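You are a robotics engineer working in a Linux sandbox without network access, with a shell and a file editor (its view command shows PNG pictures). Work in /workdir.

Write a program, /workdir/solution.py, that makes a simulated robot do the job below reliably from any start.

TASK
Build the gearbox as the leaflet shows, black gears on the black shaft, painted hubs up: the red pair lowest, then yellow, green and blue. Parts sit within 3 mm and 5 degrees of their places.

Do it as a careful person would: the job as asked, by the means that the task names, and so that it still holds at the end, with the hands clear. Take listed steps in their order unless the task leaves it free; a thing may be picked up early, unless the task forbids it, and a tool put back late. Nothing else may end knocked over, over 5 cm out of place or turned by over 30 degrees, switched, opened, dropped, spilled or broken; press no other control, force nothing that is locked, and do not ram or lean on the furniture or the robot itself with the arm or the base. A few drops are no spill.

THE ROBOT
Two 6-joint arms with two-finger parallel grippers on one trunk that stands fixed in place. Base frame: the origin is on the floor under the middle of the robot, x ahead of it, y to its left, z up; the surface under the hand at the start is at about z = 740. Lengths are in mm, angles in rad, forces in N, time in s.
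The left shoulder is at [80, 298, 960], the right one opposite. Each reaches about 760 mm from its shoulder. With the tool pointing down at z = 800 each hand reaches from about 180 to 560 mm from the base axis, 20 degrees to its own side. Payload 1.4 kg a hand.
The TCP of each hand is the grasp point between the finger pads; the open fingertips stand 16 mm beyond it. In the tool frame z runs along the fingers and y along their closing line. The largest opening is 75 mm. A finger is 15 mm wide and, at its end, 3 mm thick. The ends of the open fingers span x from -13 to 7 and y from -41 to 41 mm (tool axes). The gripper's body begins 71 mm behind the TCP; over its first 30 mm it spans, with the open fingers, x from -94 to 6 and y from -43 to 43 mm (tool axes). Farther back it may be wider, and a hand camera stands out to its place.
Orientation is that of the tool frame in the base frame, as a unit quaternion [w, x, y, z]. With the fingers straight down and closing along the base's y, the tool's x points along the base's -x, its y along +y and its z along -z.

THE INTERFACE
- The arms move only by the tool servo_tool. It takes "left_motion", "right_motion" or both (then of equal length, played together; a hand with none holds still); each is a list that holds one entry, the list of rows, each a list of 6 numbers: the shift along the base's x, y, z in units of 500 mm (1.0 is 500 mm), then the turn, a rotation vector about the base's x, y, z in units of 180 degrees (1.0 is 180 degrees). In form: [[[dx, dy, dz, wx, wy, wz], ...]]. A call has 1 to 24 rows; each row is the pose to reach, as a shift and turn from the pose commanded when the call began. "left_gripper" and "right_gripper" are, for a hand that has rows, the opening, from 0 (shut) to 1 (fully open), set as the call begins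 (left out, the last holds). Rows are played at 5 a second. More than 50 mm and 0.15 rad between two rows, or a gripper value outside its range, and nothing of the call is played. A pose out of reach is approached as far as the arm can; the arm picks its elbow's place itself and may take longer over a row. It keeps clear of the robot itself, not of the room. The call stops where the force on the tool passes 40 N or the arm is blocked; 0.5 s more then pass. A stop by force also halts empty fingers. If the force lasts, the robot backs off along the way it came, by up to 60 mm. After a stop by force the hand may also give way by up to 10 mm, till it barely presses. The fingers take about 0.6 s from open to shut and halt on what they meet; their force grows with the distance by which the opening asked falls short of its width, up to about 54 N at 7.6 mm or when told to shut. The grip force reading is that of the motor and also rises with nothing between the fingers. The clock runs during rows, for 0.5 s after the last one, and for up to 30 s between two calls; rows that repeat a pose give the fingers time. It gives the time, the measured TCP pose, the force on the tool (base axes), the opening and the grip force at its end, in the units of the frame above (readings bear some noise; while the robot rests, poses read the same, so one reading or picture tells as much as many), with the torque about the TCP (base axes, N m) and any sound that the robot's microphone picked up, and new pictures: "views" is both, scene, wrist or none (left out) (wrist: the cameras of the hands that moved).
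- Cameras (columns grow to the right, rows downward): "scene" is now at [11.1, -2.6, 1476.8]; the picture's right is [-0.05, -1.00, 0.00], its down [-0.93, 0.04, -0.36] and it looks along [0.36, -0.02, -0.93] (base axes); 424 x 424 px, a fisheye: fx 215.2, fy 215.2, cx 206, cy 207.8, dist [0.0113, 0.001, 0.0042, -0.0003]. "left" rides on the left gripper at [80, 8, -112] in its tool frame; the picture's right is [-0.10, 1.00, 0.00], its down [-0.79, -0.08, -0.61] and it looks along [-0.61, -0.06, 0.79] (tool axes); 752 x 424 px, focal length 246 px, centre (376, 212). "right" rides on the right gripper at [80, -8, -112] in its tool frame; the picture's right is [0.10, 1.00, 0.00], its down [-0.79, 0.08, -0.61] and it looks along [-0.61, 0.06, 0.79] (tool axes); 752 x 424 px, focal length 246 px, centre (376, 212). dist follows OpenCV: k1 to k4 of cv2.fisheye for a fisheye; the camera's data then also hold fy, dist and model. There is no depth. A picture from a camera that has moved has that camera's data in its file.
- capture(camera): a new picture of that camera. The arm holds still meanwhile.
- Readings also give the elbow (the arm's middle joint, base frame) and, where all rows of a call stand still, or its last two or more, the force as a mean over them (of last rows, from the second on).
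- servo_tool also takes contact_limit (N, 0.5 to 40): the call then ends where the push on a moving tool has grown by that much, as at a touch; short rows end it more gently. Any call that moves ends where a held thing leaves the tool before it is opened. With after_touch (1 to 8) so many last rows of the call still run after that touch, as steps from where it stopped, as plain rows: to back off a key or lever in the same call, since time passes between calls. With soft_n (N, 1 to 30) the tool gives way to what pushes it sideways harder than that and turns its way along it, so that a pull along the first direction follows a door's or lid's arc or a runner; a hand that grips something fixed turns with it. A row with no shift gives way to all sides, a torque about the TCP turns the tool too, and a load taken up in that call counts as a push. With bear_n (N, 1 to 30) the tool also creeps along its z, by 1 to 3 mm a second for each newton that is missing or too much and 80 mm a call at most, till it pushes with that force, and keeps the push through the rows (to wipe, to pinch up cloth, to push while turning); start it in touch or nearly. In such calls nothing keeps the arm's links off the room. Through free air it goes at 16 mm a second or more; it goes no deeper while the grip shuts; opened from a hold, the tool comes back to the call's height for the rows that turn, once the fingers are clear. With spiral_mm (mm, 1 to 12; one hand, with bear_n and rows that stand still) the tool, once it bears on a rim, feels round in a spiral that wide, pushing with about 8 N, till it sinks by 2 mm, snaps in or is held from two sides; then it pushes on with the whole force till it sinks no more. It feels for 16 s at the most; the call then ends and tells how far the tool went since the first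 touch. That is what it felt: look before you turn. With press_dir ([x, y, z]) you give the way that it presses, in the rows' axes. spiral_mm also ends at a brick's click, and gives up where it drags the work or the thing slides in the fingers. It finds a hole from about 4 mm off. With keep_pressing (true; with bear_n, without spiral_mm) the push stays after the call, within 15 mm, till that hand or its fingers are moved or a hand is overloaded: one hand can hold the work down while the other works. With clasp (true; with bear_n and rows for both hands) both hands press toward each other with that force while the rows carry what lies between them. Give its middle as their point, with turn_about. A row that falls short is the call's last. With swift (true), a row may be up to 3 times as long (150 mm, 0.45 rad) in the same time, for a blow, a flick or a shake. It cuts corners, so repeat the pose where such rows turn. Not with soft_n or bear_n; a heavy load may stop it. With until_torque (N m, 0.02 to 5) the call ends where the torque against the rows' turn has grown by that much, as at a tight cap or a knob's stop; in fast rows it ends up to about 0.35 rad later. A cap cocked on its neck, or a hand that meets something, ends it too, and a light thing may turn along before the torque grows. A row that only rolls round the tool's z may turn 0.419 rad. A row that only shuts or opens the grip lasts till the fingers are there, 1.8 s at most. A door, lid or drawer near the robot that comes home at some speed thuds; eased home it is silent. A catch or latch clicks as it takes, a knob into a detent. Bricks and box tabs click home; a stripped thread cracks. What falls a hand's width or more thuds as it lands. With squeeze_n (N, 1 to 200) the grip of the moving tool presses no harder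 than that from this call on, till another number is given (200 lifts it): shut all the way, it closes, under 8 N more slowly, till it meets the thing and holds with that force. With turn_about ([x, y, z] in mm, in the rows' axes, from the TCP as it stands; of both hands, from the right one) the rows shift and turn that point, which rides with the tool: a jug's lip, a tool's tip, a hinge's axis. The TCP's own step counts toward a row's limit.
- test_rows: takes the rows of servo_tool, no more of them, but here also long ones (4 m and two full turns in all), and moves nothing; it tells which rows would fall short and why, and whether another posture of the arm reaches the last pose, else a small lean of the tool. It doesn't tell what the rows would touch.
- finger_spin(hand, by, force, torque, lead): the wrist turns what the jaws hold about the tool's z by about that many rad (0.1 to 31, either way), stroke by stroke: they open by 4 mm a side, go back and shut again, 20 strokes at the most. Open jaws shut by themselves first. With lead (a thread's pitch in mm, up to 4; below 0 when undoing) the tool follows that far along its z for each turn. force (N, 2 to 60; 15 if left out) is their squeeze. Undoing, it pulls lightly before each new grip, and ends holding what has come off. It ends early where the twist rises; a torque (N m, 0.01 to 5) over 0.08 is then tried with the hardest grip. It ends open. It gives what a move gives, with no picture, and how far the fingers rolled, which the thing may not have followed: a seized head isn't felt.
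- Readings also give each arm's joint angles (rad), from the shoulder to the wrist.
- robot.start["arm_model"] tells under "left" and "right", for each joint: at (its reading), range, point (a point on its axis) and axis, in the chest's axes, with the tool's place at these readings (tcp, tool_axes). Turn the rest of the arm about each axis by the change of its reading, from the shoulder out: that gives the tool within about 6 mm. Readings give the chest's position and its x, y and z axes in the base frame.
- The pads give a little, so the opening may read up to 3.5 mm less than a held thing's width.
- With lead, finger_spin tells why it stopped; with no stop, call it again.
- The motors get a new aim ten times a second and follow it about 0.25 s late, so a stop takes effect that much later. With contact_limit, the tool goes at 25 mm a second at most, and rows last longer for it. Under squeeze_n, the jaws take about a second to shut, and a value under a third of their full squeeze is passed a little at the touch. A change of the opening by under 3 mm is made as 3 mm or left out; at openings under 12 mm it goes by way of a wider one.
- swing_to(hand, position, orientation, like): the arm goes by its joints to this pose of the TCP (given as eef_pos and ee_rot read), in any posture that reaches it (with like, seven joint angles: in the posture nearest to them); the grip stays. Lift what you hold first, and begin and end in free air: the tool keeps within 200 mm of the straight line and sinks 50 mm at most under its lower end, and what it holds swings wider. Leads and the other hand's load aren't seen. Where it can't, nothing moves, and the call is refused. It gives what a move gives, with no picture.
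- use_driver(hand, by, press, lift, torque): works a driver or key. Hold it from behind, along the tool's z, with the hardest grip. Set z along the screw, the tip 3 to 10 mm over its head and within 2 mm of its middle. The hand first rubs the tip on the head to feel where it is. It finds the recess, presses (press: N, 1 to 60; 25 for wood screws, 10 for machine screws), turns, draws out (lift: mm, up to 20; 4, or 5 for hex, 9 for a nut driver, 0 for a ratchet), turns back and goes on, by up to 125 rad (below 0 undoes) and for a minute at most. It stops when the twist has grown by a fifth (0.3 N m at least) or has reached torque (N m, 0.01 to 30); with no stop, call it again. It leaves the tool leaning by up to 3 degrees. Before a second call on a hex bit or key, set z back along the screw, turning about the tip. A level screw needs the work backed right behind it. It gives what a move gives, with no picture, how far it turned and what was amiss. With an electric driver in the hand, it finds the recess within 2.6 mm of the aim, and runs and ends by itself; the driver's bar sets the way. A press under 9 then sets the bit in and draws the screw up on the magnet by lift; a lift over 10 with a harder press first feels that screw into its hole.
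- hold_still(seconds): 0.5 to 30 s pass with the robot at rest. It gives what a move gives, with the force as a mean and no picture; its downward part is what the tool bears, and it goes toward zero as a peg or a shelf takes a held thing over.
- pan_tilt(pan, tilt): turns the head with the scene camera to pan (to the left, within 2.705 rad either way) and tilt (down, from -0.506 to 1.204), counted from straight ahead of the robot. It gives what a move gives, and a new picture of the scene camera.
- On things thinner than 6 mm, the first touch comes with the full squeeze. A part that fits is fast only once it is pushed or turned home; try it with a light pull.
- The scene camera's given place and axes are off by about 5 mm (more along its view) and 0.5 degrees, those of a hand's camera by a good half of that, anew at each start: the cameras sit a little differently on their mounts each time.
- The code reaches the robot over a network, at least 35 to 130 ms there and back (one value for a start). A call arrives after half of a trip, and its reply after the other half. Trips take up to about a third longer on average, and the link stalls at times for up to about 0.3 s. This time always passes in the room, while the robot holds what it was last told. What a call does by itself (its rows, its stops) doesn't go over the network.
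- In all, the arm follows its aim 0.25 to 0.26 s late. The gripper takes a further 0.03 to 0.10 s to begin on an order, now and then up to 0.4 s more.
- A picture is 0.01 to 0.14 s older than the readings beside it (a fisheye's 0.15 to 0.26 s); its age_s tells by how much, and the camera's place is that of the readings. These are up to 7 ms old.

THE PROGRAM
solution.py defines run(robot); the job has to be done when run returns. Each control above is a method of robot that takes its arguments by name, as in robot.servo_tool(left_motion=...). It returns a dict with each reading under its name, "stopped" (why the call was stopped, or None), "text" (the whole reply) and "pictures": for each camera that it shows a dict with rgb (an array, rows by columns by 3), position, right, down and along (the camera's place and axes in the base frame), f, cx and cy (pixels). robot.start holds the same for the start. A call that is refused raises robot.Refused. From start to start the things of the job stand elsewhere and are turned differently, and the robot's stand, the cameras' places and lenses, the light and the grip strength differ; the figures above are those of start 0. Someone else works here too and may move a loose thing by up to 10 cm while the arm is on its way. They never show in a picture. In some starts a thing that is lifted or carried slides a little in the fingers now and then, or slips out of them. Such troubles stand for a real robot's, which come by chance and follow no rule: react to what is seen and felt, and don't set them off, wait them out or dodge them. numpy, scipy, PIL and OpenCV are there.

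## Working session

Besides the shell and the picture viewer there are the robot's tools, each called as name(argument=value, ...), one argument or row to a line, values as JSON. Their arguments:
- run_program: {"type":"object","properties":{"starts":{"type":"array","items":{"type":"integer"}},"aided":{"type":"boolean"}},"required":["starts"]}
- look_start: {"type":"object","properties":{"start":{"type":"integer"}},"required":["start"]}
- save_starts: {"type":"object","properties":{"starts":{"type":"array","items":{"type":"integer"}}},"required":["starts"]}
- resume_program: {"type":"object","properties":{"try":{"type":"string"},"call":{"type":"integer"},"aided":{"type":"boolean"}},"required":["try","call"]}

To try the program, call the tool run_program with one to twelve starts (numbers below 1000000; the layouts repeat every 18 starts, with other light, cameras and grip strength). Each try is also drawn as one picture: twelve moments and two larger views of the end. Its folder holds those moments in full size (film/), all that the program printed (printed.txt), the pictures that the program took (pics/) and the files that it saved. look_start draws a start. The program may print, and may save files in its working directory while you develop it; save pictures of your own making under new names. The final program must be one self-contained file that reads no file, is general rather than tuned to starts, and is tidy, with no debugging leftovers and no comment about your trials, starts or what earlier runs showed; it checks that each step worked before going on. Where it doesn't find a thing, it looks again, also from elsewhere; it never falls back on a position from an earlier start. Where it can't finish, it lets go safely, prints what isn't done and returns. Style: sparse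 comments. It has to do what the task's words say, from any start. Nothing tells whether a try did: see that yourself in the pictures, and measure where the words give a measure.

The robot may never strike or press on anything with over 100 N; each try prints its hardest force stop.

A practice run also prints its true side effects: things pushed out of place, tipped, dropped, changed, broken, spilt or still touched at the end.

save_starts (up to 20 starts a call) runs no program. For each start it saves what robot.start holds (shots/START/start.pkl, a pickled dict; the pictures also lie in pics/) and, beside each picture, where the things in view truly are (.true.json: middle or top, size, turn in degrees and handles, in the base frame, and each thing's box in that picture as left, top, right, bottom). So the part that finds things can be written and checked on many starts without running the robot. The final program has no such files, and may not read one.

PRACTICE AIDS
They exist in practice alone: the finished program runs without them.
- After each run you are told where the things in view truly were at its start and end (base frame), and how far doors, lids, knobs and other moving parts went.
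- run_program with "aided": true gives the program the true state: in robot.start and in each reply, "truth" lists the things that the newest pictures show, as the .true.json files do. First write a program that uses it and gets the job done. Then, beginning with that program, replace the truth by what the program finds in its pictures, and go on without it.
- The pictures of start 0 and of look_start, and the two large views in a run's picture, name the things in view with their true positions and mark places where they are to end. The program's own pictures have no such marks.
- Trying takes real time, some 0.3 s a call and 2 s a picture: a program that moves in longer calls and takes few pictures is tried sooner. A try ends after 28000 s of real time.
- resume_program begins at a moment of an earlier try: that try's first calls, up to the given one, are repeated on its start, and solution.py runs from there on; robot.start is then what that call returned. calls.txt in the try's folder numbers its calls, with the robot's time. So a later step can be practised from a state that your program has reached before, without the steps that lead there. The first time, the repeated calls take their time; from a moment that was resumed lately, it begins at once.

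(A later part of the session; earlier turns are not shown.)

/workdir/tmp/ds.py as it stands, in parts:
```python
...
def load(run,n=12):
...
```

```bash
cd /workdir; cat dev/job.py
```

```text
import numpy as np
from kin import *
from vision import *
from arm import *
from parts import *
from detect import *
from plan import *

SHAFT_FOOT, BEARING_FOOT, DRUM_FOOT, DOWEL_FOOT = 14.0, 24.0, 14.3, 81.0
BEARING_TOP = BEARING_FOOT + BEARING.height
# Parts that come in holders; each is taken to be there only if it shows there.
HOLDERS = [(MAIN_SHAFT, pose([HOLDER_X, HOLDER_Y, 0])), (OUTPUT_SHAFT, pose([HOLDER_X, -HOLDER_Y, 0])), (WASHER, pose([HOLDER_X, PEG_Y, 8])),
           (WASHER, pose([HOLDER_X, -PEG_Y, 8])), (PLATE, pose([-60, 330, 9], about(UP, np.pi / 2)))]
PARKED = np.array([-0.55, 0.1, 1.75, 1.35, 1.57, 0.0])
# The direction, in the tool frame, of the strip that a hand's camera sees below the fingers.
SIGHT = unit([-0.28, 0, 0.96])
LOOKOUTS = [(-140, 120, -0.3), (-140, 350, 0.3), (80, 360, -0.3), (80, 150, 0.35)]


class Step:
    """One part's place: where its foot ends, at what height it engages, and how far it may slide down by itself."""

    def __init__(self, kind, x, y, z, entry, slide=0.0, onto=None):
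        self.kind, self.at, self.depth, self.slide, self.onto = kind, pose([x, y, z]), entry - z, slide, onto
        self.part = None

    def places(self):
        """The poses at which the part may be let go, and their costs."""
        lifts = np.array([h for h in (0, 2, 4, 7, 12, 20, 30, 42) if h <= self.slide], float)
        return shifted(self.at @ self.kind.spins, lifts[:, None, None] * UP).reshape(-1, 4, 4), np.repeat(0.03 * lifts, len(self.kind.spins))


def leaflet_steps():
    steps = [Step(BEARING, 0, s * SEAT_Y, BEARING_FOOT, SEAT_TOP, 2.5) for s in (1, -1)]
    shafts = [Step(kind, 0, s * SEAT_Y, SHAFT_FOOT, BEARING_TOP) for kind, s in ((MAIN_SHAFT, 1), (OUTPUT_SHAFT, -1))]
    steps += shafts
    for level, pair in enumerate([*zip(BLACK_GEARS, SILVER_GEARS), (WASHER, WASHER)]):
        z = BEARING_TOP + 13 * level
        for kind, shaft_step in zip(pair, shafts):
            top = SHAFT_FOOT + shaft_step.kind.height
            steps.append(Step(kind, *shaft_step.at[:2, 3], z, top, max(top - z - 16, 6), shaft_step))
    steps.append(Step(DRUM, BOSS_X, 0, DRUM_FOOT, BOSS_TOP))
    steps += [Step(DOWEL, 0, s * PILLAR_Y, DOWEL_FOOT, PILLAR_TOP, 2) for s in (1, -1)]
    return steps + [Step(PLATE, 0, 0, PILLAR_TOP, SHAFT_FOOT + MAIN_SHAFT.height)]


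def must(stopped):
    if stopped:
        raise Failed(f'the arm was stopped ({stopped})')


class Cell:
    """The arms, what is known to lie around them, and safe ways to move and look."""

    def __init__(self, robot):
        self.robot = robot
        self.arms = [Arm(robot, name, robot.start) for name in SIDE]
        self.parts, self.leaflet = [], pose([165, -55, TABLE])
        self.held, self.holder, self.in_hand = None, None, np.eye(4)

    def solids(self, but=None):
        return fixture_solids() + [s for part in self.parts if part is not but for s in part.solids()]

    def around(self, but):
        return np.concatenate([fixture_posts(), *[part.posts() for part in self.parts if part is not but]]), self.leaflet

    def finder(self, views, but=None):
        hulls = [hull for part in self.parts if part is not but for hull in part_hulls(part)]
        return Finder(views, [*fixture_hulls(), leaflet_hull(self.leaflet), *hulls])

    def look(self, arm):
        if arm.name not in arm.reply.get('pictures', {}):
            arm.grip(None, 1, views='wrist')
        if self.held:
            self.held.at = self.holder.hand() @ self.in_hand
        view = arm.make_view(arm.reply['pictures'][arm.name], self.solids())
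        keep_view(view)  # DBG
        return view

    def carried_points(self, arm):
        points = hand_points(arm.width)
        return np.r_[points, carry(self.in_hand, self.held.outline())] if self.held and arm is self.holder else points

    def aloft(self, arm, hand):
        """The pose above this one at which the hand and its load clear everything."""
        low = carry(hand, self.carried_points(arm))[:, 2].min()
        return arm.within_reach(shifted(hand, UP * max(SAFE_HEIGHT - low, 0)))

    def rise(self, arm):
        above = self.aloft(arm, arm.hand())
        if above[2, 3] > arm.hand()[2, 3] + 4:
            must(arm.line(above, rest=0))

    def sweep(self, arm, q, **options):
        path, points = np.linspace(arm.q, q, 25)[1:], self.carried_points(arm)
        for _ in range(40):
            x = carry(arm.hand(path), points)
            low = (x[..., 2].min(1) < SAFE_HEIGHT - 6) | (ground_gap(x, self.leaflet).min(1) < 20)
            if not low[:-1].any():
                break
            path[:-1, 1] -= 0.01 * low[:-1]
        must(arm.follow(path, step=36, **options))

    def park(self, arm):
        if np.abs(arm.q - PARKED).max() > 0.1:
            self.rise(arm)
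            self.sweep(arm, PARKED, rest=0)

    def swing(self, arm, hand, **options):
        """Rises clear of everything and goes by the joints to a pose that is clear too."""
        self.park(self.arms[arm is self.arms[0]])
        self.rise(arm)
        arm.anchor()
        self.sweep(arm, arm.joints(hand), **options)

    def travel(self, arm, hand, **options):
        above = self.aloft(arm, hand)
        if above[2, 3] < hand[2, 3] + 4:
            self.swing(arm, above, **options)
        else:
            self.swing(arm, above, rest=0)
            must(arm.line(arm.within_reach(hand), **options))

    def view_pose(self, arm, point, turn, distance):
        """A hand pose, clear of everything, from which the camera sees this point."""
        to = carry(arm.board, np.array([point], float))[0] - [60, 300 * arm.side, 0]
        turns = inverse(arm.board)[:3, :3] @ tool_rot(np.arctan2(to[1], to[0]) + turn, np.radians(np.arange(-10, 60, 5)))
        hands = pose(point - turns @ (distance * SIGHT + arm.mount[:3, 3]), turns)
        return self.aloft(arm, hands[np.argmax(np.minimum(arm.room(hands), 0.13))])

    def look_at(self, arm, point, turn):
        self.swing(arm, self.view_pose(arm, point, turn, 280), views='wrist', opening=FULL_OPENING)
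        return self.look(arm)

    def look_around(self, point, turns):
        arm = self.arms[int(carry(self.arms[0].board, point[None])[0, 1] < 0)]
        return [self.look_at(arm, point, turn) for turn in turns]

    def survey(self, arm, shift=0):
        return [self.look_at(arm, [x + shift, arm.side * (y + shift), 0], arm.side * turn * (-1 if shift else 1)) for x, y, turn in LOOKOUTS]

    def find_board(self):
        for arm in self.arms:
            must(arm.follow(np.linspace(arm.q, PARKED, 10)[1:], opening=FULL_OPENING, rest=0))
        for pan in (0.0, 0.3, -0.3):
            board, quality = find_board(self.robot.pan_tilt(pan=pan, tilt=1.0)['pictures']['scene'])
            if quality > 0.5:
                for arm in self.arms:
                    arm.board = board
                return
        raise Failed('the board is not in sight')

    def calibrate(self, arm):
        shots, views = [], []
        for turn, distance in ((0.3 * arm.side, 330), (-0.4 * arm.side, 300)):
            self.swing(arm, self.view_pose(arm, [0, 0, 20], turn, distance), views='wrist')
            shots.append(arm.reply)
        share = arm.fit_mount([(reply['pictures'][arm.name], reply[arm.name + '_gripper_width']) for reply in shots])
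        log('mount', share, arm.mount[:3, 3])  # DBG
        for reply in shots:
            arm.read(reply)
            views.append(self.look(arm))
        return views


class Job(Cell):
    def __init__(self, robot):
        super().__init__(robot)
        self.steps, self.decoys = leaflet_steps(), []
        self.random, self.mishaps = np.random.default_rng(0), 0

    def missing(self):
        kinds = [step.kind for step in self.steps]
        for part in self.parts:
            kinds.remove(part.kind)
        return kinds

    def allowed(self, x):
        ok = (x[..., 0] > ZONE[0]) & (x[..., 0] < ZONE[1]) & (np.abs(x[..., 1]) < ZONE[2])
        for spot in self.decoys:
            ok &= np.linalg.norm(x[..., :2] - spot[:2], axis=-1) > 8
        return ok

    def take_stock(self):
        self.find_board()
        views = [view for arm in self.arms[::-1] for view in self.calibrate(arm) + self.survey(arm)]
        self.leaflet = Finder(views, fixture_hulls()).leaflet()
        finder = self.finder(views)
        self.parts = [Part(kind, at) for kind, at in HOLDERS if finder.score(kind, at[None])[0][0] > 0.15]
        self.parts += self.finder(views).find(self.missing(), self.allowed, 0.1)

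    def review(self, views, least):
        """Drops the loose parts that new views no longer show, and finds those that are missing."""
        for part in [part for part in self.parts if not part.fitted]:
            quality, seen = self.finder(views, part).score(part.kind, part.at[None])
            if seen[0] > 0.8 and quality[0] < 0.08:
                log('gone', part.kind.name, part.centre, quality, seen)  # DBG
                self.parts.remove(part)
        self.parts += self.finder(views).find(self.missing(), self.allowed, least)

    def seek(self, kind, near=None):
        """Looks for a missing part: first where it was last, then everywhere, then everywhere from other sides."""
        views = [] if near is None else self.look_around(near * [1, 1, 0], (-0.5, 0.5))
        for least, shift in ((0.3, None), (0.18, 0), (0.08, 35)):
            if shift is not None:
                views = views[-8:] + [view for arm in self.arms for view in self.survey(arm, shift)]
            if views:
                self.review(views, least)
            if kind not in self.missing():
                return True
        return False

    def sight(self, part, views):
        """Brings a loose part's pose up to date from close views; it fails if the part is not as it was planned for."""
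        kind, before, centre = part.kind, part.at, part.centre
        finder = self.finder(views if part.tilt > 2 else views[-1:], part)

        def rate():
            return finder.score(kind, part.at[None])[0][0]

        def refine():
            rough, quality = part.at, rate()
            share = fit_part(part, views[-1:], doubt([3, 3, 0.3], [0.3, 0.3, 3 if kind is PLATE else 0.01]), self.solids(part))
            log('   refine', quality, rate(), 'share', share, part.centre - centre)  # DBG
            if share > 0.35 and rate() > max(quality - 0.12, 0.2):
                return True
            part.at = rough
            return False

        if finder.score(kind, before[None])[1][0] < 0.15 or (part.tilt < 2 and refine()):
            return
        merit, at = finder.search(kind, lambda x: self.allowed(x) & (np.linalg.norm(x[..., :2] - centre[:2], axis=-1) < 125), centre[:2])
        log('   search', rate(), merit, Part(kind, at).centre, Part(kind, at).tilt)  # DBG
        if max(merit, rate()) < 0.12:
            self.parts.remove(part)
            self.decoys.append(centre)
            self.seek(kind, centre)
            raise Failed(f'the {kind.name} was not where it had been seen')
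        if finder.score(kind, at[None])[0][0] > rate() + 0.02 and merit > rate() - 0.1:
            part.at = at if kind is PLATE else aligned(at, before)
            if part.tilt < 2:
                refine()
        if np.linalg.norm(part.centre - centre) > 7 or np.linalg.norm(pose_gap(part.at, before)[3:]) > 0.25:
            raise Failed(f'the {kind.name} has moved')

    def pick(self, part, move):
        arm, part.at = move.arm, move.start
        self.swing(arm, self.aloft(arm, part.at @ move.tool), views='wrist', opening=open_to(move.width))
        views = [self.look(arm)]
        self.sight(part, views)
        must(arm.line(arm.within_reach(shifted(part.at @ move.tool, UP * 35)), views='wrist'))
        self.sight(part, views + [self.look(arm)])
        goal = part.at @ move.tool
        if part.kind is WASHER and part.at[2, 3] < ground_level(part.centre[None])[0] + 2:
            goal = shifted(goal, -UP * (1 + ground_gap(carry(goal, hand_points(arm.width)), self.leaflet).min()))
        back = unit(UP - goal[:3, 1] * goal[2, 1])
        must(arm.line(shifted(goal, back * 12), step=12))
        arm.settle(goal, PAD, 1.0, back * 9)
        arm.grip(0, 6)
        log('gripped', arm.width, move.width, pose_gap(arm.hand(), goal)[:3])  # DBG
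        truth_of(part, 'at grip')  # DBG
        if abs(arm.width - move.width + 1) > 4:
            arm.grip(open_to(move.width))
            raise Failed(f'the fingers missed the {part.kind.name}')
        self.held, self.holder, self.in_hand = part, arm, inverse(arm.hand()) @ part.at
        self.in_hand[1, 3] -= (self.in_hand @ move.tool @ np.r_[PAD, 1])[1]
        must(arm.line(shifted(arm.hand(), back * 25), step=8, rest=0))

    def held_pose(self):
        return self.holder.hand() @ self.in_hand

    def measure_held(self, view):
        """Finds how the part really sits in the fingers; where it has slid, by trying places nearby."""
        part, axes, best = self.held, np.kron(np.eye(2), view.hand[:3, :3]), (-1.0, None)
        slides = [[x, 0, z, 0, turn, 0] for x in (0, -4, 4) for z in (0, -4, 4, 8) for turn in (0, -0.2, 0.2)]
        for k, slide in enumerate(slides):
            part.at = view.hand @ nudged(pose(PAD), np.array(slide)) @ pose(-PAD) @ self.in_hand
            share = fit_part(part, [view], axes @ doubt([2, 0.5, 2], [1, 3, 1]) @ axes.T, held=True) - 0.12 * (k > 0)
            best = max(best, (share, inverse(view.hand) @ part.at), key=lambda b: b[0])
            if best[0] > 0.7:
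                break
        log('in hand', best[0], k, pose_gap(best[1], self.in_hand)[:3], np.degrees(pose_gap(best[1], self.in_hand)[3:]))  # DBG
        if best[0] > 0.25:
            self.in_hand = best[1]
        part.at = view.hand @ self.in_hand
        truth_of(part, 'in hand')  # DBG

    def best_place(self, places, extra, rise=25):
        arm = self.holder
        cost, hands = best_hands(arm, places, extra, inverse(self.in_hand)[None], np.array([arm.width + 6]), self.around(self.held), rise)
        return cost[0], hands[0] @ self.in_hand

    def let_go(self, **options):
        arm, self.held = self.holder, None
        arm.grip(arm.width + 8)
        must(arm.line(arm.within_reach(shifted(arm.hand(), UP * 45)), step=12, **options))

    def set_down(self, end, rest):
        arm, part = self.holder, self.held
        self.travel(arm, shifted(end, UP * 25) @ inverse(self.in_hand), views='wrist')
        view = self.look(arm)
        if part.kind.long:
            self.measure_held(view)
        arm.line(shifted(end, UP * 6) @ inverse(self.in_hand), step=10)
        arm.line(shifted(end, -UP * 2) @ inverse(self.in_hand), step=3, free=False, contact_limit=10)
        log('set down', self.held_pose()[:3, 3], end[:3, 3])  # DBG
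        part.at = rest
        self.let_go(rest=0)

    def put_aside(self):
        """Sets the held part down at a free spot, in whatever way the grasp allows."""
        part, posts = self.held, self.around(self.held)[0]
        ways = []
        for rest, slanting in stations(part.kind, self.holder.board, posts, part.kind is PLATE):
            places = np.r_[rest, slanting]
            cost, end = self.best_place(places, falls(places) + 2 - 2 * abs(rest[0, 2, 2]))
            ways.append((cost, end if np.isfinite(cost) else rest[0], rest[0]))
        cost, end, rest = min(ways, key=lambda way: way[0])
        if not np.isfinite(cost):
            end = pose(rest[:3, 3], self.held_pose()[:3, :3])
            end[2, 3] -= carry(end @ inverse(self.in_hand), self.carried_points(self.holder))[:, 2].min()
        self.set_down(end, rest)

    def insert(self, step, end):
        """One try at bringing the held part into its place. Tells whether it is in far enough to be let go."""
        arm, part = self.holder, self.held
        entry = shifted(end, UP * (step.at[2, 3] + step.depth - end[2, 3]))
        self.travel(arm, shifted(entry, UP * 22) @ inverse(self.in_hand), views='wrist')
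        view, planned = self.look(arm), self.in_hand
        self.measure_held(view)
        if np.linalg.norm(pose_gap(self.in_hand, planned)[3:]) > 0.15:
            return False
        if step.onto:
            shaft_part = step.onto.part
            shaft_part.at = step.onto.at
            share = fit_part(shaft_part, [view], doubt([0.5, 0.5, 0.3], [0.8, 0.8, 0.01]), self.solids(shaft_part))
            entry[:2, 3] = carry(shaft_part.at, UP[None] * shaft_part.kind.height)[0, :2]
            log('shaft top', share, entry[:2, 3])  # DBG
        tool = inverse(self.in_hand)
        arm.settle(shifted(entry, UP * 2) @ tool, self.in_hand[:3, 3], 0.8)
        first = shifted(entry, -UP * min(5, entry[2, 3] - end[2, 3] + 1))
        stopped = arm.line(first @ tool, step=2, free=False)
        log('entered', stopped, self.held_pose()[:3, 3], arm.reply[arm.name + '_force'])  # DBG
        if self.held_pose()[2, 3] > entry[2, 3] - 2.5:
            arm.grip(None, 3, bear_n=10, spiral_mm=4, press_dir=[0, 0, -1])
            log('spiral', self.held_pose()[:3, 3], arm.reply[arm.name + '_force'], arm.reply['text'].split('head pan')[1][20:])  # DBG
        enough = end[2, 3] + 2.5 if step.onto is None else entry[2, 3] - 7
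        for _ in range(2):
            stopped = arm.line(shifted(end, -UP * 4) @ tool, step=4, free=False, contact_limit=14)
            log('down', stopped, self.held_pose()[:3, 3], 'end', end[2, 3], arm.reply[arm.name + '_force'])  # DBG
            if not self.holding():
                raise Failed(f'the {part.kind.name} slipped out')
            if self.held_pose()[2, 3] < enough:
                return True
        must(arm.line(shifted(entry, UP * 15) @ tool, step=8, rest=0, free=False))
        return False

    def fit(self, step, end):
        arm, part = self.holder, self.held
        for _ in range(3):
            if self.insert(step, end):
                break
            cost, end = self.best_place(*step.places(), step.depth + 10)
            if not np.isfinite(cost):
                raise Failed(f'the {part.kind.name} has shifted in the fingers')
        else:
            raise Failed(f'the {part.kind.name} did not go in')
        part.at, part.fitted, step.part = step.at, True, part
        self.let_go(views='wrist')
        self.check(step, [self.look(arm)])

    def rests_at(self, step, views):
        """How well the fitted part shows on its way in, and how far above its place."""
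        part, best = step.part, (-1.0, 0.0)
        for lift in np.arange(0, step.depth + 3, 4.0):
            part.at = shifted(step.at, UP * lift)
            share = fit_part(part, views, doubt([0.7, 0.7, 2], [1, 1, 1]), self.solids(part), (3, 2, 1.5)) - 0.15 * (lift > 0)
            best = max(best, (share, part.at[2, 3] - step.at[2, 3]))
            if best[0] > 0.6:
                break
        part.at = step.at
        log('placed', *best)  # DBG
        truth_of(part, 'placed')  # DBG
        return best

    def check(self, step, views):
        """Makes sure by sight that the part sits in its place; if not, it counts as loose again."""
        part = step.part
        share, lift = self.rests_at(step, views)
        if share < 0.3 or lift > 2:
            share, lift = self.rests_at(step, self.look_around(part.centre, (-0.5, 0.5)))
        if share > 0.3 and lift > 2.5:
            part.at, part.fitted, step.part = shifted(step.at, UP * lift), False, None
            raise Failed(f'the {part.kind.name} is not all the way down')
        if share < 0.2:
            self.parts.remove(part)
            if self.seek(part.kind):
                step.part = None
                raise Failed(f'the {part.kind.name} fell off')
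            self.parts.append(part)

    def holding(self):
        return self.held is not None and self.holder.width > 3

    def recover(self):
        """After a failed move: finds a part that has fallen, or sets down one that is still held."""
        if self.held:
            self.holder.grip(None, 3)
        if self.holding():
            self.put_aside()
        elif self.held:
            part, near, self.held = self.held, self.held_pose()[:3, 3], None
            self.parts.remove(part)
            self.decoys = []
            self.seek(part.kind, near)

    def advance(self, step):
        """Makes one move toward finishing the step. Tells whether there is any point in going on."""
        if step.kind in self.missing() and not any(p.kind is step.kind and not p.fitted for p in self.parts):
            self.seek(step.kind)
        loose = [part for part in self.parts if part.kind is step.kind and not part.fitted]
        for part in sorted(loose, key=lambda p: np.linalg.norm(p.centre - 5 * step.at[:3, 3])):
            log('=====', step.kind.name, part.centre, part.tilt)  # DBG
            move = plan_move(self.arms, part, step, self.around(part), lambda n: self.random.random(n) * 0.5 * max(self.mishaps - 1, 0))
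            if move:
                self.pick(part, move)
                self.fit(step, move.end) if move.rest is None else self.set_down(move.end, move.rest)
                return
        for part in loose:
            self.parts.remove(part)
        if loose:
            self.seek(step.kind, loose[0].centre)
        raise Failed(f'no {step.kind.name} can be taken')

    def build(self):
        for step in self.steps:
            self.mishaps, self.decoys = 0, []
            for _ in range(14):
                if step.part:
                    break
                try:
                    self.recover()
                    self.advance(step)
                except (Failed, self.robot.Refused) as trouble:
                    log('FAILED', trouble)  # DBG
                    self.mishaps += 1
                    if self.mishaps > 8:
                        break
                checkpoint(self)  # DBG
            if not step.part:
                return

    def finish(self):
        for action in (lambda: self.holding() and self.put_aside(), *[lambda arm=arm: self.park(arm) for arm in self.arms]):
            try:
                action()
            except (Failed, self.robot.Refused) as trouble:
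                print('While clearing up:', trouble)
        undone = [step.kind.name for step in self.steps if not step.part]
        print('Not fitted: ' + ', '.join(undone) if undone else 'The gearbox is built.')
```

```bash
cd /workdir; cat dev/harness.py dev/dbg.py tmp/ds.py tmp/lg.sh tmp/h1.py tmp/mkheld.py tmp/d1.py tmp/p1.py tmp/pv.py tmp/c4.py; ls runs | tail -30; du -sh runs; df -h /workdir | tail -1
```

```text
"""Development only: logging, recording, checkpoints, truth."""
import sys,os,re,builtins,pickle,numpy as np,copy
np.set_printoptions(suppress=True,precision=2,linewidth=200)
STATE={'calls':0,'truth':{},'log':[],'clock':0}
def log(*a):
    if STATE.get('file') is None: STATE['file']=sys.stdout if os.environ.get('OFFLINE') else open('dbg.txt','w')
    print(re.sub(' +',' ',' '.join([f"[{STATE['calls']}]",*[f'{x:.2f}' if isinstance(x,(float,np.floating)) else str(x) for x in a]])),file=STATE['file'],flush=True)
class Recorder:
    def __init__(s,robot): s._r=robot; s.start=robot.start; s.Refused=robot.Refused; s.note(s.start,'start',{})
    def note(s,r,name,kw):
        STATE['last']=r; r={k:v for k,v in r.items() if k!='pictures'}; r['call']=STATE['calls']; STATE['log'].append((name,kw,r))
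        if STATE.get('origin') is None:
            for t in r.get('truth') or []:
                if t['name']=='main shaft': STATE['origin']=np.array(t['centre'])-[105,150,49.5]
    def __getattr__(s,name):
        def call(**kw):
            r=getattr(s._r,name)(**kw); STATE['calls']+=1; s.note(r,name,kw)
            if r.get('stopped'): log('STOPPED',r['stopped'],r['clock'])
            return r
        return call
def checkpoint(job):
    d=dict(arms=[{k:v for k,v in a.__dict__.items() if k not in('robot','reply')} for a in job.arms],leaflet=job.leaflet,in_hand=job.in_hand,held=job.parts.index(job.held) if job.held else None,holder=job.arms.index(job.holder) if job.holder else 0,calls=STATE['calls'],origin=STATE.get('origin'),
           parts=[(p.kind.name,{k:v for k,v in p.__dict__.items() if k!='kind'}) for p in job.parts],
           steps=[job.parts.index(s.part) if s.part in job.parts else None for s in job.steps])
    pickle.dump(d,open(f"cp_{STATE['calls']}.pkl",'wb')); log('checkpoint',STATE['last']['clock']); dump(job)
def restore(job,f):
    import parts as P
    d=pickle.load(open(f,'rb')); STATE['calls']=d['calls']; STATE['origin']=d.get('origin')
    for a,x in zip(job.arms,d['arms']): a.__dict__.update(x)
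    K={s.kind.name:s.kind for s in job.steps}
    job.parts=[]
    for n,x in d['parts']:
        p=P.Part(K[n],None); p.__dict__.update(x); job.parts.append(p)
    job.leaflet,job.in_hand,job.holder=d['leaflet'],d['in_hand'],job.arms[d['holder']]; job.held=None if d['held'] is None else job.parts[d['held']]
    for s,i in zip(job.steps,d['steps']): s.part=None if i is None else job.parts[i]
def dump(job):
    pickle.dump(STATE['log'],open('log.pkl','wb')); pickle.dump(STATE.setdefault('views',[]),open('views.pkl','wb'))
def keep_view(view):
    v=copy.copy(view); v.img=v.blind=v.maps=None; STATE.setdefault('views',[]).append(v)
    if v.share<.7 or np.abs(v.surprise[:3]).max()>2.5: log('view',len(STATE['views'])-1,v.arm,'share',v.share,v.surprise[:3],np.degrees(v.surprise[3:]))
def truth_of(part,what):
    for _,_,r in STATE['log'][::-1]:
        if r.get('truth') is not None: break
    T=[t for t in r.get('truth') or [] if NAMES.get(t['name'],t['name'])==part.kind.name]
    if T and STATE.get('origin') is not None:
        t=min(T,key=lambda t:np.linalg.norm(np.array(t['centre'])-STATE['origin']-part.centre))
        log('   truth',what,(np.array(t['centre'])-STATE['origin']-part.centre).round(1),[v for k,v in t.items() if 'tilt' in k or 'tip' in k])
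builtins.keep_view=keep_view; builtins.truth_of=truth_of
builtins.log=log; builtins.checkpoint=checkpoint
NAMES={'main shaft':'black shaft','output shaft':'silver shaft'}
for a,b,c in zip(('smallest','small','large','largest'),('largest','large','small','smallest'),('red','yellow','green','blue')):
    NAMES[a+' black gear']=f'black gear with the {c} hub'; NAMES[b+' silver gear']=f'silver gear with the {c} hub'
import cv2,numpy as np
def overlay(view,e,ok=None,sc=2,gam=.75):
    im=(255*(np.clip(view.img,0,255)/255)**gam).astype(np.uint8); im[view.blind>0]=im[view.blind>0]*.7+[0,0,40]
    im=cv2.resize(im,None,fx=sc,fy=sc,interpolation=cv2.INTER_CUBIC)
    if len(e):
        f,uv,n=view.match(e,1.5);p=view.project(e[:,0]);good=f&(np.linalg.norm(uv-p,axis=1)<.7)
        for k,u in enumerate(p):
            if ok is None or ok[k]: cv2.circle(im,tuple(np.rint((u+.5)*sc-.5).astype(int).tolist()),1 if sc>2 else 0,(0,255,0) if good[k] else (255,0,255),-1)
    return np.ascontiguousarray(im[::-1,::-1])
def save(f,im): cv2.imwrite(f,im[...,::-1])
import sys,os,pickle,glob; sys.path.insert(0,'/workdir/dev'); os.environ['OFFLINE']='1'
from harness import *
from job import *
import cv2
KINDS={s.kind.name:s.kind for s in leaflet_steps()}
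def load(run,n=12):
    V=pickle.load(open(f'/workdir/runs/{run}/views.pkl','rb'))[:n]
    for v in V:
        v.img=v.img.astype(np.float32); v.maps=None
        if v.share<.7: locate_camera(v,doubt(1,.2),fixture_solids())
    L=pickle.load(open(f'/workdir/runs/{run}/log.pkl','rb'))[:18]; T={}
    for _,_,r in L:
        for t in r.get('truth') or []: T[(t['name'],tuple(np.round(np.array(t['centre'])/15)))]=t
    o=np.array([t['centre'] for t in T.values() if t['name']=='main shaft'][0])-[105,150,50]; out=[]
    for t in T.values():
        k=KINDS.get(NAMES.get(t['name'],t['name']))
        if k is None: continue
        c=np.array(t['centre'])-o; tilt=[v for kk,v in t.items() if 'tilt' in kk or 'tip' in kk]; tilt=tilt[0] if tilt else 0
        f=c.copy(); f[2]=t['foot_top_z'][0]-754
        p=Part(k,pose(f) if k is not PLATE else pose(f-[0,21,0],about(UP,np.pi/2))); p.ttilt=tilt; p.true=c+[0,0,.5]; out.append(p)
    return V,out
RUNS=sorted(os.path.basename(d) for d in glob.glob('/workdir/runs/016_*'))+['015_start0']
def crop(v,x,half=45,size=150):
    uv=v.project(np.array([x],float))[0]; r=half*v.f/((x-v.eye)@v.axes[:,2]); s=size/2/r
    M=np.array([[-s,0,size/2+s*uv[0]],[0,-s,size/2+s*uv[1]]]); return cv2.warpAffine(v.img.astype(np.uint8),M,(size,size),flags=cv2.INTER_CUBIC)
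def sheet(ims,cols,f='/workdir/tmp/a.png'):
    ims=list(ims)
    while len(ims)%cols: ims.append(ims[0]*0)
    cv2.imwrite(f,np.vstack([np.hstack(ims[i:i+cols]) for i in range(0,len(ims),cols)])[...,::-1])
def views_of(run): return pickle.load(open(f'/workdir/runs/{run}/views.pkl','rb'))
import functools
@functools.lru_cache(None)
def log_of(run): return pickle.load(open(f'/workdir/runs/{run}/log.pkl','rb'))
@functools.lru_cache(None)
def picmap(run):
    L=log_of(run); off=L[1][2].get('call',1)-1
    calls=[k+off for k,(n,kw,r) in enumerate(L) if kw.get('views')=='wrist']
    F=sorted((f for f in glob.glob(f'/workdir/runs/{run}/pics/*.png') if 'scene' not in f and '/000_' not in f),key=lambda f:int(os.path.basename(f).split('_')[0]))
    return dict(zip(calls[::-1],F[::-1])) if off else dict(zip(calls,F))
def full(run,v,call=None):
    v=copy.copy(v); v.img=cv2.imread(picmap(run)[call or v.call])[...,::-1].astype(np.float32); v.maps=None
    v.blind=np.zeros(v.img.shape[:2],np.uint8); v.blind=v.outline(carry(v.hand,hand_hulls(v.width)),2); return v
def view_at(run,call): return full(run,[v for v in views_of(run) if v.call==call][-1])
def bright(im,g=.7): return (255*(np.clip(im,0,255)/255)**g).astype(np.uint8)
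#!/bin/bash
# lg.sh run from to
awk -F'[][]' -v a=$2 -v b=$3 '$2>=a && $2<=b' runs/$1/dbg.txt | grep -v "settle\|checkpoint" | sed 's/ gear with the//; s/\[ /[/g; s/ \]/]/g' | cut -c1-${4:-140}
import sys; sys.path.insert(0,'/workdir/tmp')
from ds import *
def strength(view,e,tol=1):
    uv,t,n=view.normals(e); s=np.arange(-tol-.75,tol+.8,.5)
    line=uv[:,None]+s[:,None]*n[:,None]
    prof=sum(view.sample(view.img,line+k*t[:,None]) for k in (-1,0,1))/3
    a,b=prof[:,:-3],prof[:,3:]
    g=view.contrast(a-b,e[:,None,3])/(np.minimum(a,b).mean(-1)+25)
    return np.tanh(g/.25).max(1)
def profile(part,view,S):
    k=part.kind; e=[]; eye=carry(inverse(part.at),view.eye[None])[0]
    for low,high,r in k.sections:
        if r>HUB or k.paint is None: e+=[circle(UP*z,r-(.6 if k.paint else 0),OUTLINE[k.stuff],40) for z in (low,high)]
    e+=[circle(UP*z,r,tint,40) for z,r,tint in k.rings if (eye[2]-z)*(z-k.middle[2])>0]
    e=moved_edges(np.concatenate(e),part.at); e=e[~hidden(e[:,0],view.eye,part.solids())]
    uv,_,n=view.normals(e); w=np.sum((view.project(e[:,0]+UP)-uv)*n,1)**2
    return np.array([strength(view,moved_edges(e,pose(-UP*s)))@w/w.sum() for s in S])
S=np.arange(-12,12.1,.5); R={}
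for run,c,name,f in pickle.load(open('/workdir/tmp/held.pkl','rb')):
    v=view_at(run,c); p=Part(KINDS[name],pose(f)); pr=profile(p,v,S); k=pr.argmax()
    near=pr[abs(S)<=1.5].max(); far=pr[abs(S)>=3].max()
    R.setdefault(name.replace('gear with the ','').split(' hub')[0] if 'gear' not in name else name.split()[0]+' gear',[]).append(f'{S[k]:.0f}:{near*100:.0f}/{far*100:.0f}')
for n,r in R.items(): print(n,*r)
import sys; sys.path.insert(0,'/workdir/tmp')
from ds import *
out=[]
for run in sys.argv[1:]:
    L=log_of(run); o=[np.array(t['centre'])-[105,150,49.5] for _,_,r in L[:20] for t in r.get('truth') or [] if t['name']=='main shaft'][0]
    for l in open(f'/workdir/runs/{run}/dbg.txt'):
        if '=====' in l: name=l.split('===== ')[1].split(' [')[0]
        if '] in hand' in l:
            c=int(l[1:l.index(']')]); v=[v for v in views_of(run) if v.call==c][-1]; pad=carry(v.hand,PAD[None])[0]
            T=[t for t in L[c][2].get('truth') or [] if NAMES.get(t['name'],t['name'])==name]
            if not T: continue
            t=min(T,key=lambda t:np.linalg.norm(t['centre']-o-pad)); k=KINDS[name]
            if t['tilt']>1 or k is PLATE: continue
            out.append((run,c,name,np.array(t['centre'])-o-k.middle))
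pickle.dump(out,open('/workdir/tmp/held.pkl','wb')); print(len(out))
import sys,time; sys.path.insert(0,'/workdir/tmp')
from ds import *
from detect import *
def zone(x): return (x[...,0]>ZONE[0])&(x[...,0]<ZONE[1])&(abs(x[...,1])<ZONE[2])
HOME=[(MAIN_SHAFT,pose([105,150,0])),(OUTPUT_SHAFT,pose([105,-150,0])),(WASHER,pose([105,225,8])),(WASHER,pose([105,-225,8])),(PLATE,pose([-60,330,9],about(UP,np.pi/2)))]
for run in [r for r in RUNS if len(sys.argv)<2 or r.split('start')[1] in sys.argv[1:]]:
    V,T=load(run); t0=time.time(); out=[]
    F=Finder(V,fixture_hulls()); found=[]; L=F.leaflet(); F.explain([leaflet_hull(L)])
    for k,at in HOME:
        q,seen=F.score(k,at[None]); found.append(Part(k,at))
    for p in found: F.explain(part_hulls(p))
    P=F.find([*SILVER_GEARS,BEARING,BEARING,*BLACK_GEARS[::-1],DRUM,DOWEL,DOWEL],zone)
    for p in P:
        k=p.kind; t=min([t for t in T if t.kind is k],key=lambda t:np.linalg.norm(t.true-p.centre))
        e=np.linalg.norm(t.true-p.centre)
        if e>2.5 or p.merit<.4 or abs(p.tilt-t.ttilt)>5 or k is DOWEL: out.append(f"{k.name[:2]}{(k.paint or '')[:1]} {p.merit*100:.0f}"+(f' e{e:.0f}' if e>1.5 else '')+(f" t{p.tilt:.0f}/{t.ttilt}" if p.tilt>1 or t.ttilt else '')+(f' !!!{p.centre.round()}' if e>4 else ''))
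    t1=time.time()-t0; q2=[round(100*F.search(k,zone)[0]) for k in (DOWEL,DRUM,BLACK_GEARS[0],BEARING)]
    print(run[9:],len(P),f'{t1:.0f}s','|'.join(out),'false',*q2,flush=True)
import sys,time; sys.path.insert(0,'/workdir/tmp')
from ds import *
import plan
lines=[]
builtins.log=lambda *a: lines.append(' '.join(f'{x:.1f}' if isinstance(x,(float,np.floating)) else str(x) for x in a).replace('\n',''))
for run in [r for r in RUNS if r.split('start')[1] in sys.argv[1:]]:
    cp=pickle.load(open(f'/workdir/runs/{run}/cp_17.pkl','rb')); arms=[]
    for x in cp['arms']: a=Arm.__new__(Arm); a.__dict__.update(x); arms.append(a)
    P=[Part(KINDS[n],a) for n,a in pickle.load(open(f'/workdir/tmp/world_{run}.pkl','rb'))]; T0=time.time()
    LF=Finder(load(run)[0],[]).leaflet()
    for p in P:
        if abs(p.tilt-90)<1: p.at=pose([-88-6.5,432.6,-1.5],about(LEFT,np.pi/2))
    print('==',run,arms[0].board[:2,3].round())
    for st in leaflet():
        p=min([p for p in P if p.kind is st.kind and not p.fitted],key=lambda p:np.linalg.norm(p.centre-st.at[:3,3]*5))
        for k in range(5):
            t0=time.time(); posts=np.concatenate([fixture_posts(),*[q.posts() for q in P if q is not p]])
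            m=plan_move(arms,p,st,(posts,LF),np.zeros)
            if k or m is None or m.station or float(lines[-1].split()[3])>3.5: print(p.kind.name[:26],p.centre.round(),round(p.tilt),re.sub(' +',' ',lines[-1][5:]),f'{time.time()-t0:.0f}s',flush=True)
            if m is None or m.station is None: break
            p.at=m.station[0][0]
        p.at=st.at; p.fitted=True
    print(f'{time.time()-T0:.0f}s')
# pv.py scale cols x0 x1 y0 y1 run:call ...   (upright crops)
import sys; sys.path.insert(0,'/workdir/tmp')
from ds import *
sc=float(sys.argv[1]);cols=int(sys.argv[2]);x0,x1,y0,y1=map(int,sys.argv[3:7]);ims=[]
for a in sys.argv[7:]:
    if ':' in a: run,a=a.split(':')
    f=picmap(run)[int(a)]
    im=cv2.imread(f)[::-1,::-1][y0:y1,x0:x1]; im=(255*(im/255)**.7).astype(np.uint8)
    ims.append(cv2.resize(im,None,fx=sc,fy=sc,interpolation=cv2.INTER_CUBIC if sc>1 else cv2.INTER_AREA))
while len(ims)%cols: ims.append(ims[0]*0)
cv2.imwrite('/workdir/tmp/a.png',np.vstack([np.hstack(ims[i:i+cols]) for i in range(0,len(ims),cols)]))
# c4.py stuff half x,y,z run:call ...  crops + evidence
import sys; sys.path.insert(0,'/workdir/tmp')
from ds import *
ims=[]; rows=[[],[]]
for a in sys.argv[1:]:
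    if a in STUFFS: stuff=a; continue
    if ',' in a: x=np.array(a.split(','),float); half=x[3]; x=x[:3]; continue
    if ':' in a: run,a=a.split(':')
    v=view_at(run,int(a)); w=copy.copy(v); w.img=np.repeat((evidence(v)[...,STUFFS.index(stuff),None].astype(np.float32)+1)*127,3,-1); w.img[v.blind>0]=[0,0,120]
    rows[0].append(bright(crop(v,x,half,150))); rows[1].append(crop(w,x,half,150))
sheet(rows[0]+rows[1],len(rows[0]))
005_start0
006_start0
007_start0
008_start0
009_start0
010_start0
011_start0
011_start10
012_start0
013_start0
014_start0
015_start0
016_start19
016_start20
016_start21
016_start22
016_start23
016_start24
016_start27
016_start29
016_start30
016_start31
016_start33
016_start34
017_start10
017_start19
017_start21
017_start22
017_start23
017_start7
1.7G	runs
/dev/vda        252G  3.2G   78G   4% /
```

```bash
cd /workdir; for r in 017_start10 017_start21 017_start7; do echo == $r; grep -c . runs/$r/dbg.txt; grep "FAILED\|search\|=====" runs/$r/dbg.txt | sed 's/ gear with the//; s/\[ /[/g; s/ \]/]/g' | cut -c1-110 | tail -22; done
```

```text
== 017_start10
180
[151] search 0.29 0.41 [-189.55 228.32 0.78] 36.25
[152] search 0.11 0.40 [-193.45 231.37 1.5] 90.00
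[152] FAILED the black yellow hub has moved
[152] ===== black yellow hub [-193.45 231.37 1.5] 90.00
[155] search -0.54 0.62 [-183.42 220.79 9.57] 70.00
[155] FAILED the black yellow hub has moved
[155] ===== black yellow hub [-183.42 220.79 9.57] 70.00
[157] search -0.67 0.59 [-190.73 227.87 0.58] 33.95
[157] FAILED the black yellow hub has moved
[157] ===== black yellow hub [-190.73 227.87 0.58] 33.95
[159] search 0.39 0.60 [-190.53 228.32 0.63] 34.32
[160] search 0.27 0.38 [-193.4 227.24 1.5] 90.00
[160] FAILED the black yellow hub has moved
[160] ===== black yellow hub [-193.4 227.24 1.5] 90.00
[162] search -0.17 0.39 [-189.34 228.49 0.7] 36.72
[162] FAILED the black yellow hub has moved
[162] ===== black yellow hub [-189.34 228.49 0.7] 36.72
[163] search 0.25 0.49 [-190.72 230.48 0.61] 33.97
[164] FAILED the arm was stopped (out of reach)
[164] ===== black yellow hub [-190.72 230.48 0.61] 33.97
[167] search -0.10 0.47 [-193.12 224.71 5.66] 90.00
[167] FAILED the black yellow hub has moved
== 017_start21
158
[96] ===== silver shaft [143.96 -131.33 47.] 0.00
[97] search 0.27 0.61 [171.47 -114.12 33.] 0.00
[97] FAILED the silver shaft has moved
[97] ===== silver shaft [171.47 -114.12 33.] 0.00
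[99] search -0.09 0.65 [172.14 -121.17 33.] 0.00
[107] FAILED the fingers missed the silver shaft
[107] ===== silver shaft [171.17 -120.89 32.97] 0.02
[110] search 0.39 0.64 [175.33 -113.84 33.] 0.00
[110] FAILED the silver shaft has moved
[110] ===== silver shaft [175.47 -113.89 33.05] 0.02
[119] FAILED the fingers missed the silver shaft
[119] ===== silver shaft [177.49 -115.51 33.1] 0.03
[122] search 0.43 0.53 [181.42 -110.06 33.] 0.00
[126] FAILED something is in the way
[126] ===== silver shaft [181.42 -110.06 33.] 0.00
[137] FAILED the fingers missed the silver shaft
[137] ===== silver shaft [181.42 -110.06 33.] 0.00
[140] search 0.11 0.53 [184.46 -115.17 33.] 0.00
[144] FAILED the fingers missed the silver shaft
[144] ===== silver shaft [184.46 -115.17 33.] 0.00
[147] search 0.01 0.60 [183.83 -105.59 33.] 0.00
[147] FAILED the silver shaft has moved
== 017_start7
239
[209] ===== silver yellow hub [-173.3 -240.25 6.5] 0.00
[244] FAILED the silver yellow hub fell off
[244] ===== silver yellow hub [67.55 11.48 30.42] 133.67
[246] FAILED no silver yellow hub can be taken
[246] ===== silver yellow hub [81.06 29.47 15.7] 180.00
[248] search -0.52 0.25 [61.97 -44.04 15.7] 0.00
[248] FAILED the silver yellow hub has moved
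[248] ===== silver yellow hub [61.97 -44.04 15.7] 0.00
[251] FAILED no silver yellow hub can be taken
[251] ===== silver yellow hub [95.09 35.9 15.29] 159.56
[263] FAILED no silver yellow hub can be taken
[263] ===== silver yellow hub [72.91 10.52 35.2] 90.00
[265] search 0.38 0.57 [83.84 6.1 15.7] 180.00
[265] FAILED the silver yellow hub has moved
[265] ===== silver yellow hub [83.84 6.1 15.7] 180.00
[288] FAILED no silver yellow hub can be taken
[288] ===== silver yellow hub [69.02 14.25 29.42] 137.23
[289] search 0.58 0.55 [70.83 12.5 35.2] 90.00
[289] FAILED the silver yellow hub has moved
[289] ===== silver yellow hub [70.83 12.5 35.2] 90.00
[291] search 0.54 0.61 [86.4 11.78 15.7] 180.00
[291] FAILED the silver yellow hub has moved
```

```bash
cd /workdir; cat runs/017_start22/dbg.txt | sed 's/ gear with the//; s/\[ /[/g; s/ \]/]/g' | sed -n 20,75p | cut -c1-130; python3 -c "
import pickle
L=pickle.load(open('runs/017_start22/log.pkl','rb'))
print(len(L),L[-1][2]['clock'])
for t in L[12][2]['truth'][:3]: print(t)
"
```

```text
[16] plan left cost 3.53 pick 0.11 pitch 35.00 width 35.00 own 1.60 via None
[17] refine 0.77 0.77 share 0.83 [-0.38 0.12 -0.02]
[18] refine 0.76 0.74 share 0.84 [-0.43 0.15 -0.09]
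[20] settle [-0. -0.03 0.5]
[21] gripped 32.90 35.00 [0.11 -0.02 -0.68]
[21] truth at grip [1.1 -0.8 0.1] [0]
[25] in hand 0.57 35 [-0.05 -0.09 0.65] [-0.24 -0.18 0.17]
[25] truth in hand [0.7 -0.5 -0.1] [1]
[26] settle [0.15 -0.22 -0.34]
[27] entered None [-0.39 21.14 25.64] [-0.7, -0.5, 1.8]
[28] down None [-0.56 20.46 24.71] end 26.00 [-1.5, 0.4, 6.8]
[30] placed 0.85 -0.55
[30] truth placed [0. 0. -1.] [0]
[30] checkpoint 96.70
[30] ===== ball bearing [-187.41 -13.81 1.11] 37.49
[30] plan left cost 6.18 pick 0.14 pitch -10.00 width 35.00 own 0.04 via [0. 0. 1. -118.5 157.5 0.]
[32] search 0.59 0.85 [-188.23 -13.68 0.67] 35.63
[33] search 0.58 0.69 [-188.09 -13.67 0.72] 35.91
[35] settle [0.35 -0.56 -0.09]
[36] gripped 33.80 35.00 [-0.12 0.49 0.19]
[36] truth at grip [1.1 0.7 -0.2] [40]
[42] set down [-119.39 157.71 0.03] [-118.5 157.5 0.]
[44] checkpoint 127.30
[44] ===== ball bearing [-118.5 157.5 5.5] 0.00
[44] plan left cost 3.47 pick 0.11 pitch 35.00 width 35.00 own 1.60 via None
[46] refine 0.59 0.73 share 0.81 [-1.82 0.52 -0.02]
[47] refine 0.71 0.70 share 0.79 [-0.56 0.3 -0.11]
[49] settle [0.27 -0.21 -0.25]
[50] gripped 32.60 35.00 [-0.37 -0.33 0.02]
[50] truth at grip [1.9 -1.3 -0.9] [0]
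[54] in hand 0.72 0 [-0.04 -0.02 0.86] [0.24 0.37 -0.17]
[54] truth in hand [0.4 -0.1 -0.4] [0]
[55] settle [0.45 -0.3 2.51]
[57] settle [-0.16 -0.67 0.81]
[58] entered None [-0.34 -20.43 24.96] [-2.9, 1.4, 0.5]
[59] down None [0.1 -20.8 24.64] end 26.00 [-4.8, 4.3, 2.4]
[61] placed 0.82 -0.42
[61] truth placed [0. 0. -1.] [0]
[61] checkpoint 160.50
[61] ===== black shaft [105. 150. 50.] 0.00
[61] plan left cost 1.47 pick 0.18 pitch 45.00 width 15.00 own 0.56 via None
[63] view 23 left share 0.64 [0.32 0.06 0.04] [-0.04 -0.12 0.]
[63] refine 0.43 0.44 share 0.53 [1.05 -0.07 -0.05]
[64] view 24 left share 0.68 [0.04 -0.44 0.2] [-0.05 -0.08 -0.09]
[64] refine 0.39 0.33 share 0.78 [2.19 -0.21 -0.16]
[66] settle [-0.5 0.77 -2.06]
[68] settle [-0.88 0.86 -2.1]
[70] settle [-0.28 0.86 -0.43]
[71] gripped 13.70 15.00 [0.45 -0.91 0.41]
[71] truth at grip [-3.2 -0.7 -0.3] [0]
[75] in hand 0.69 35 [-0.65 0.05 1.03] [-0.25 1.13 0.25]
[75] truth in hand [-4.2 2.4 0.4] [0]
[76] settle [0.6 -0.43 -0.69]
[78] settle [-0.02 -0.49 0.12]
[79] entered None [1.79 19.51 31.98] [0.1, 0.0, 0.3]
[80] down None [3.39 18.85 13.14] end 14.00 [0.7, -1.0, -0.5]
480 1006.3
{'name': 'ball bearing', 'centre': [520.0, 231.0, 759.0], 'size': [35.0, 35.0, 11.0], 'yaw': -176.0, 'tilt': 0, 'foot_top_z': [754.0, 765.0]}
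{'name': 'main shaft', 'centre': [674.0, 160.0, 804.0], 'size': [15.0, 15.0, 100.0], 'yaw': -90.0, 'tilt': 0, 'foot_top_z': [754.0, 854.0]}
{'name': 'thrust washer', 'centre': [674.0, 235.0, 763.0], 'size': [26.0, 26.0, 2.0], 'yaw': -90.0, 'tilt': 0, 'foot_top_z': [762.0, 764.0]}
```

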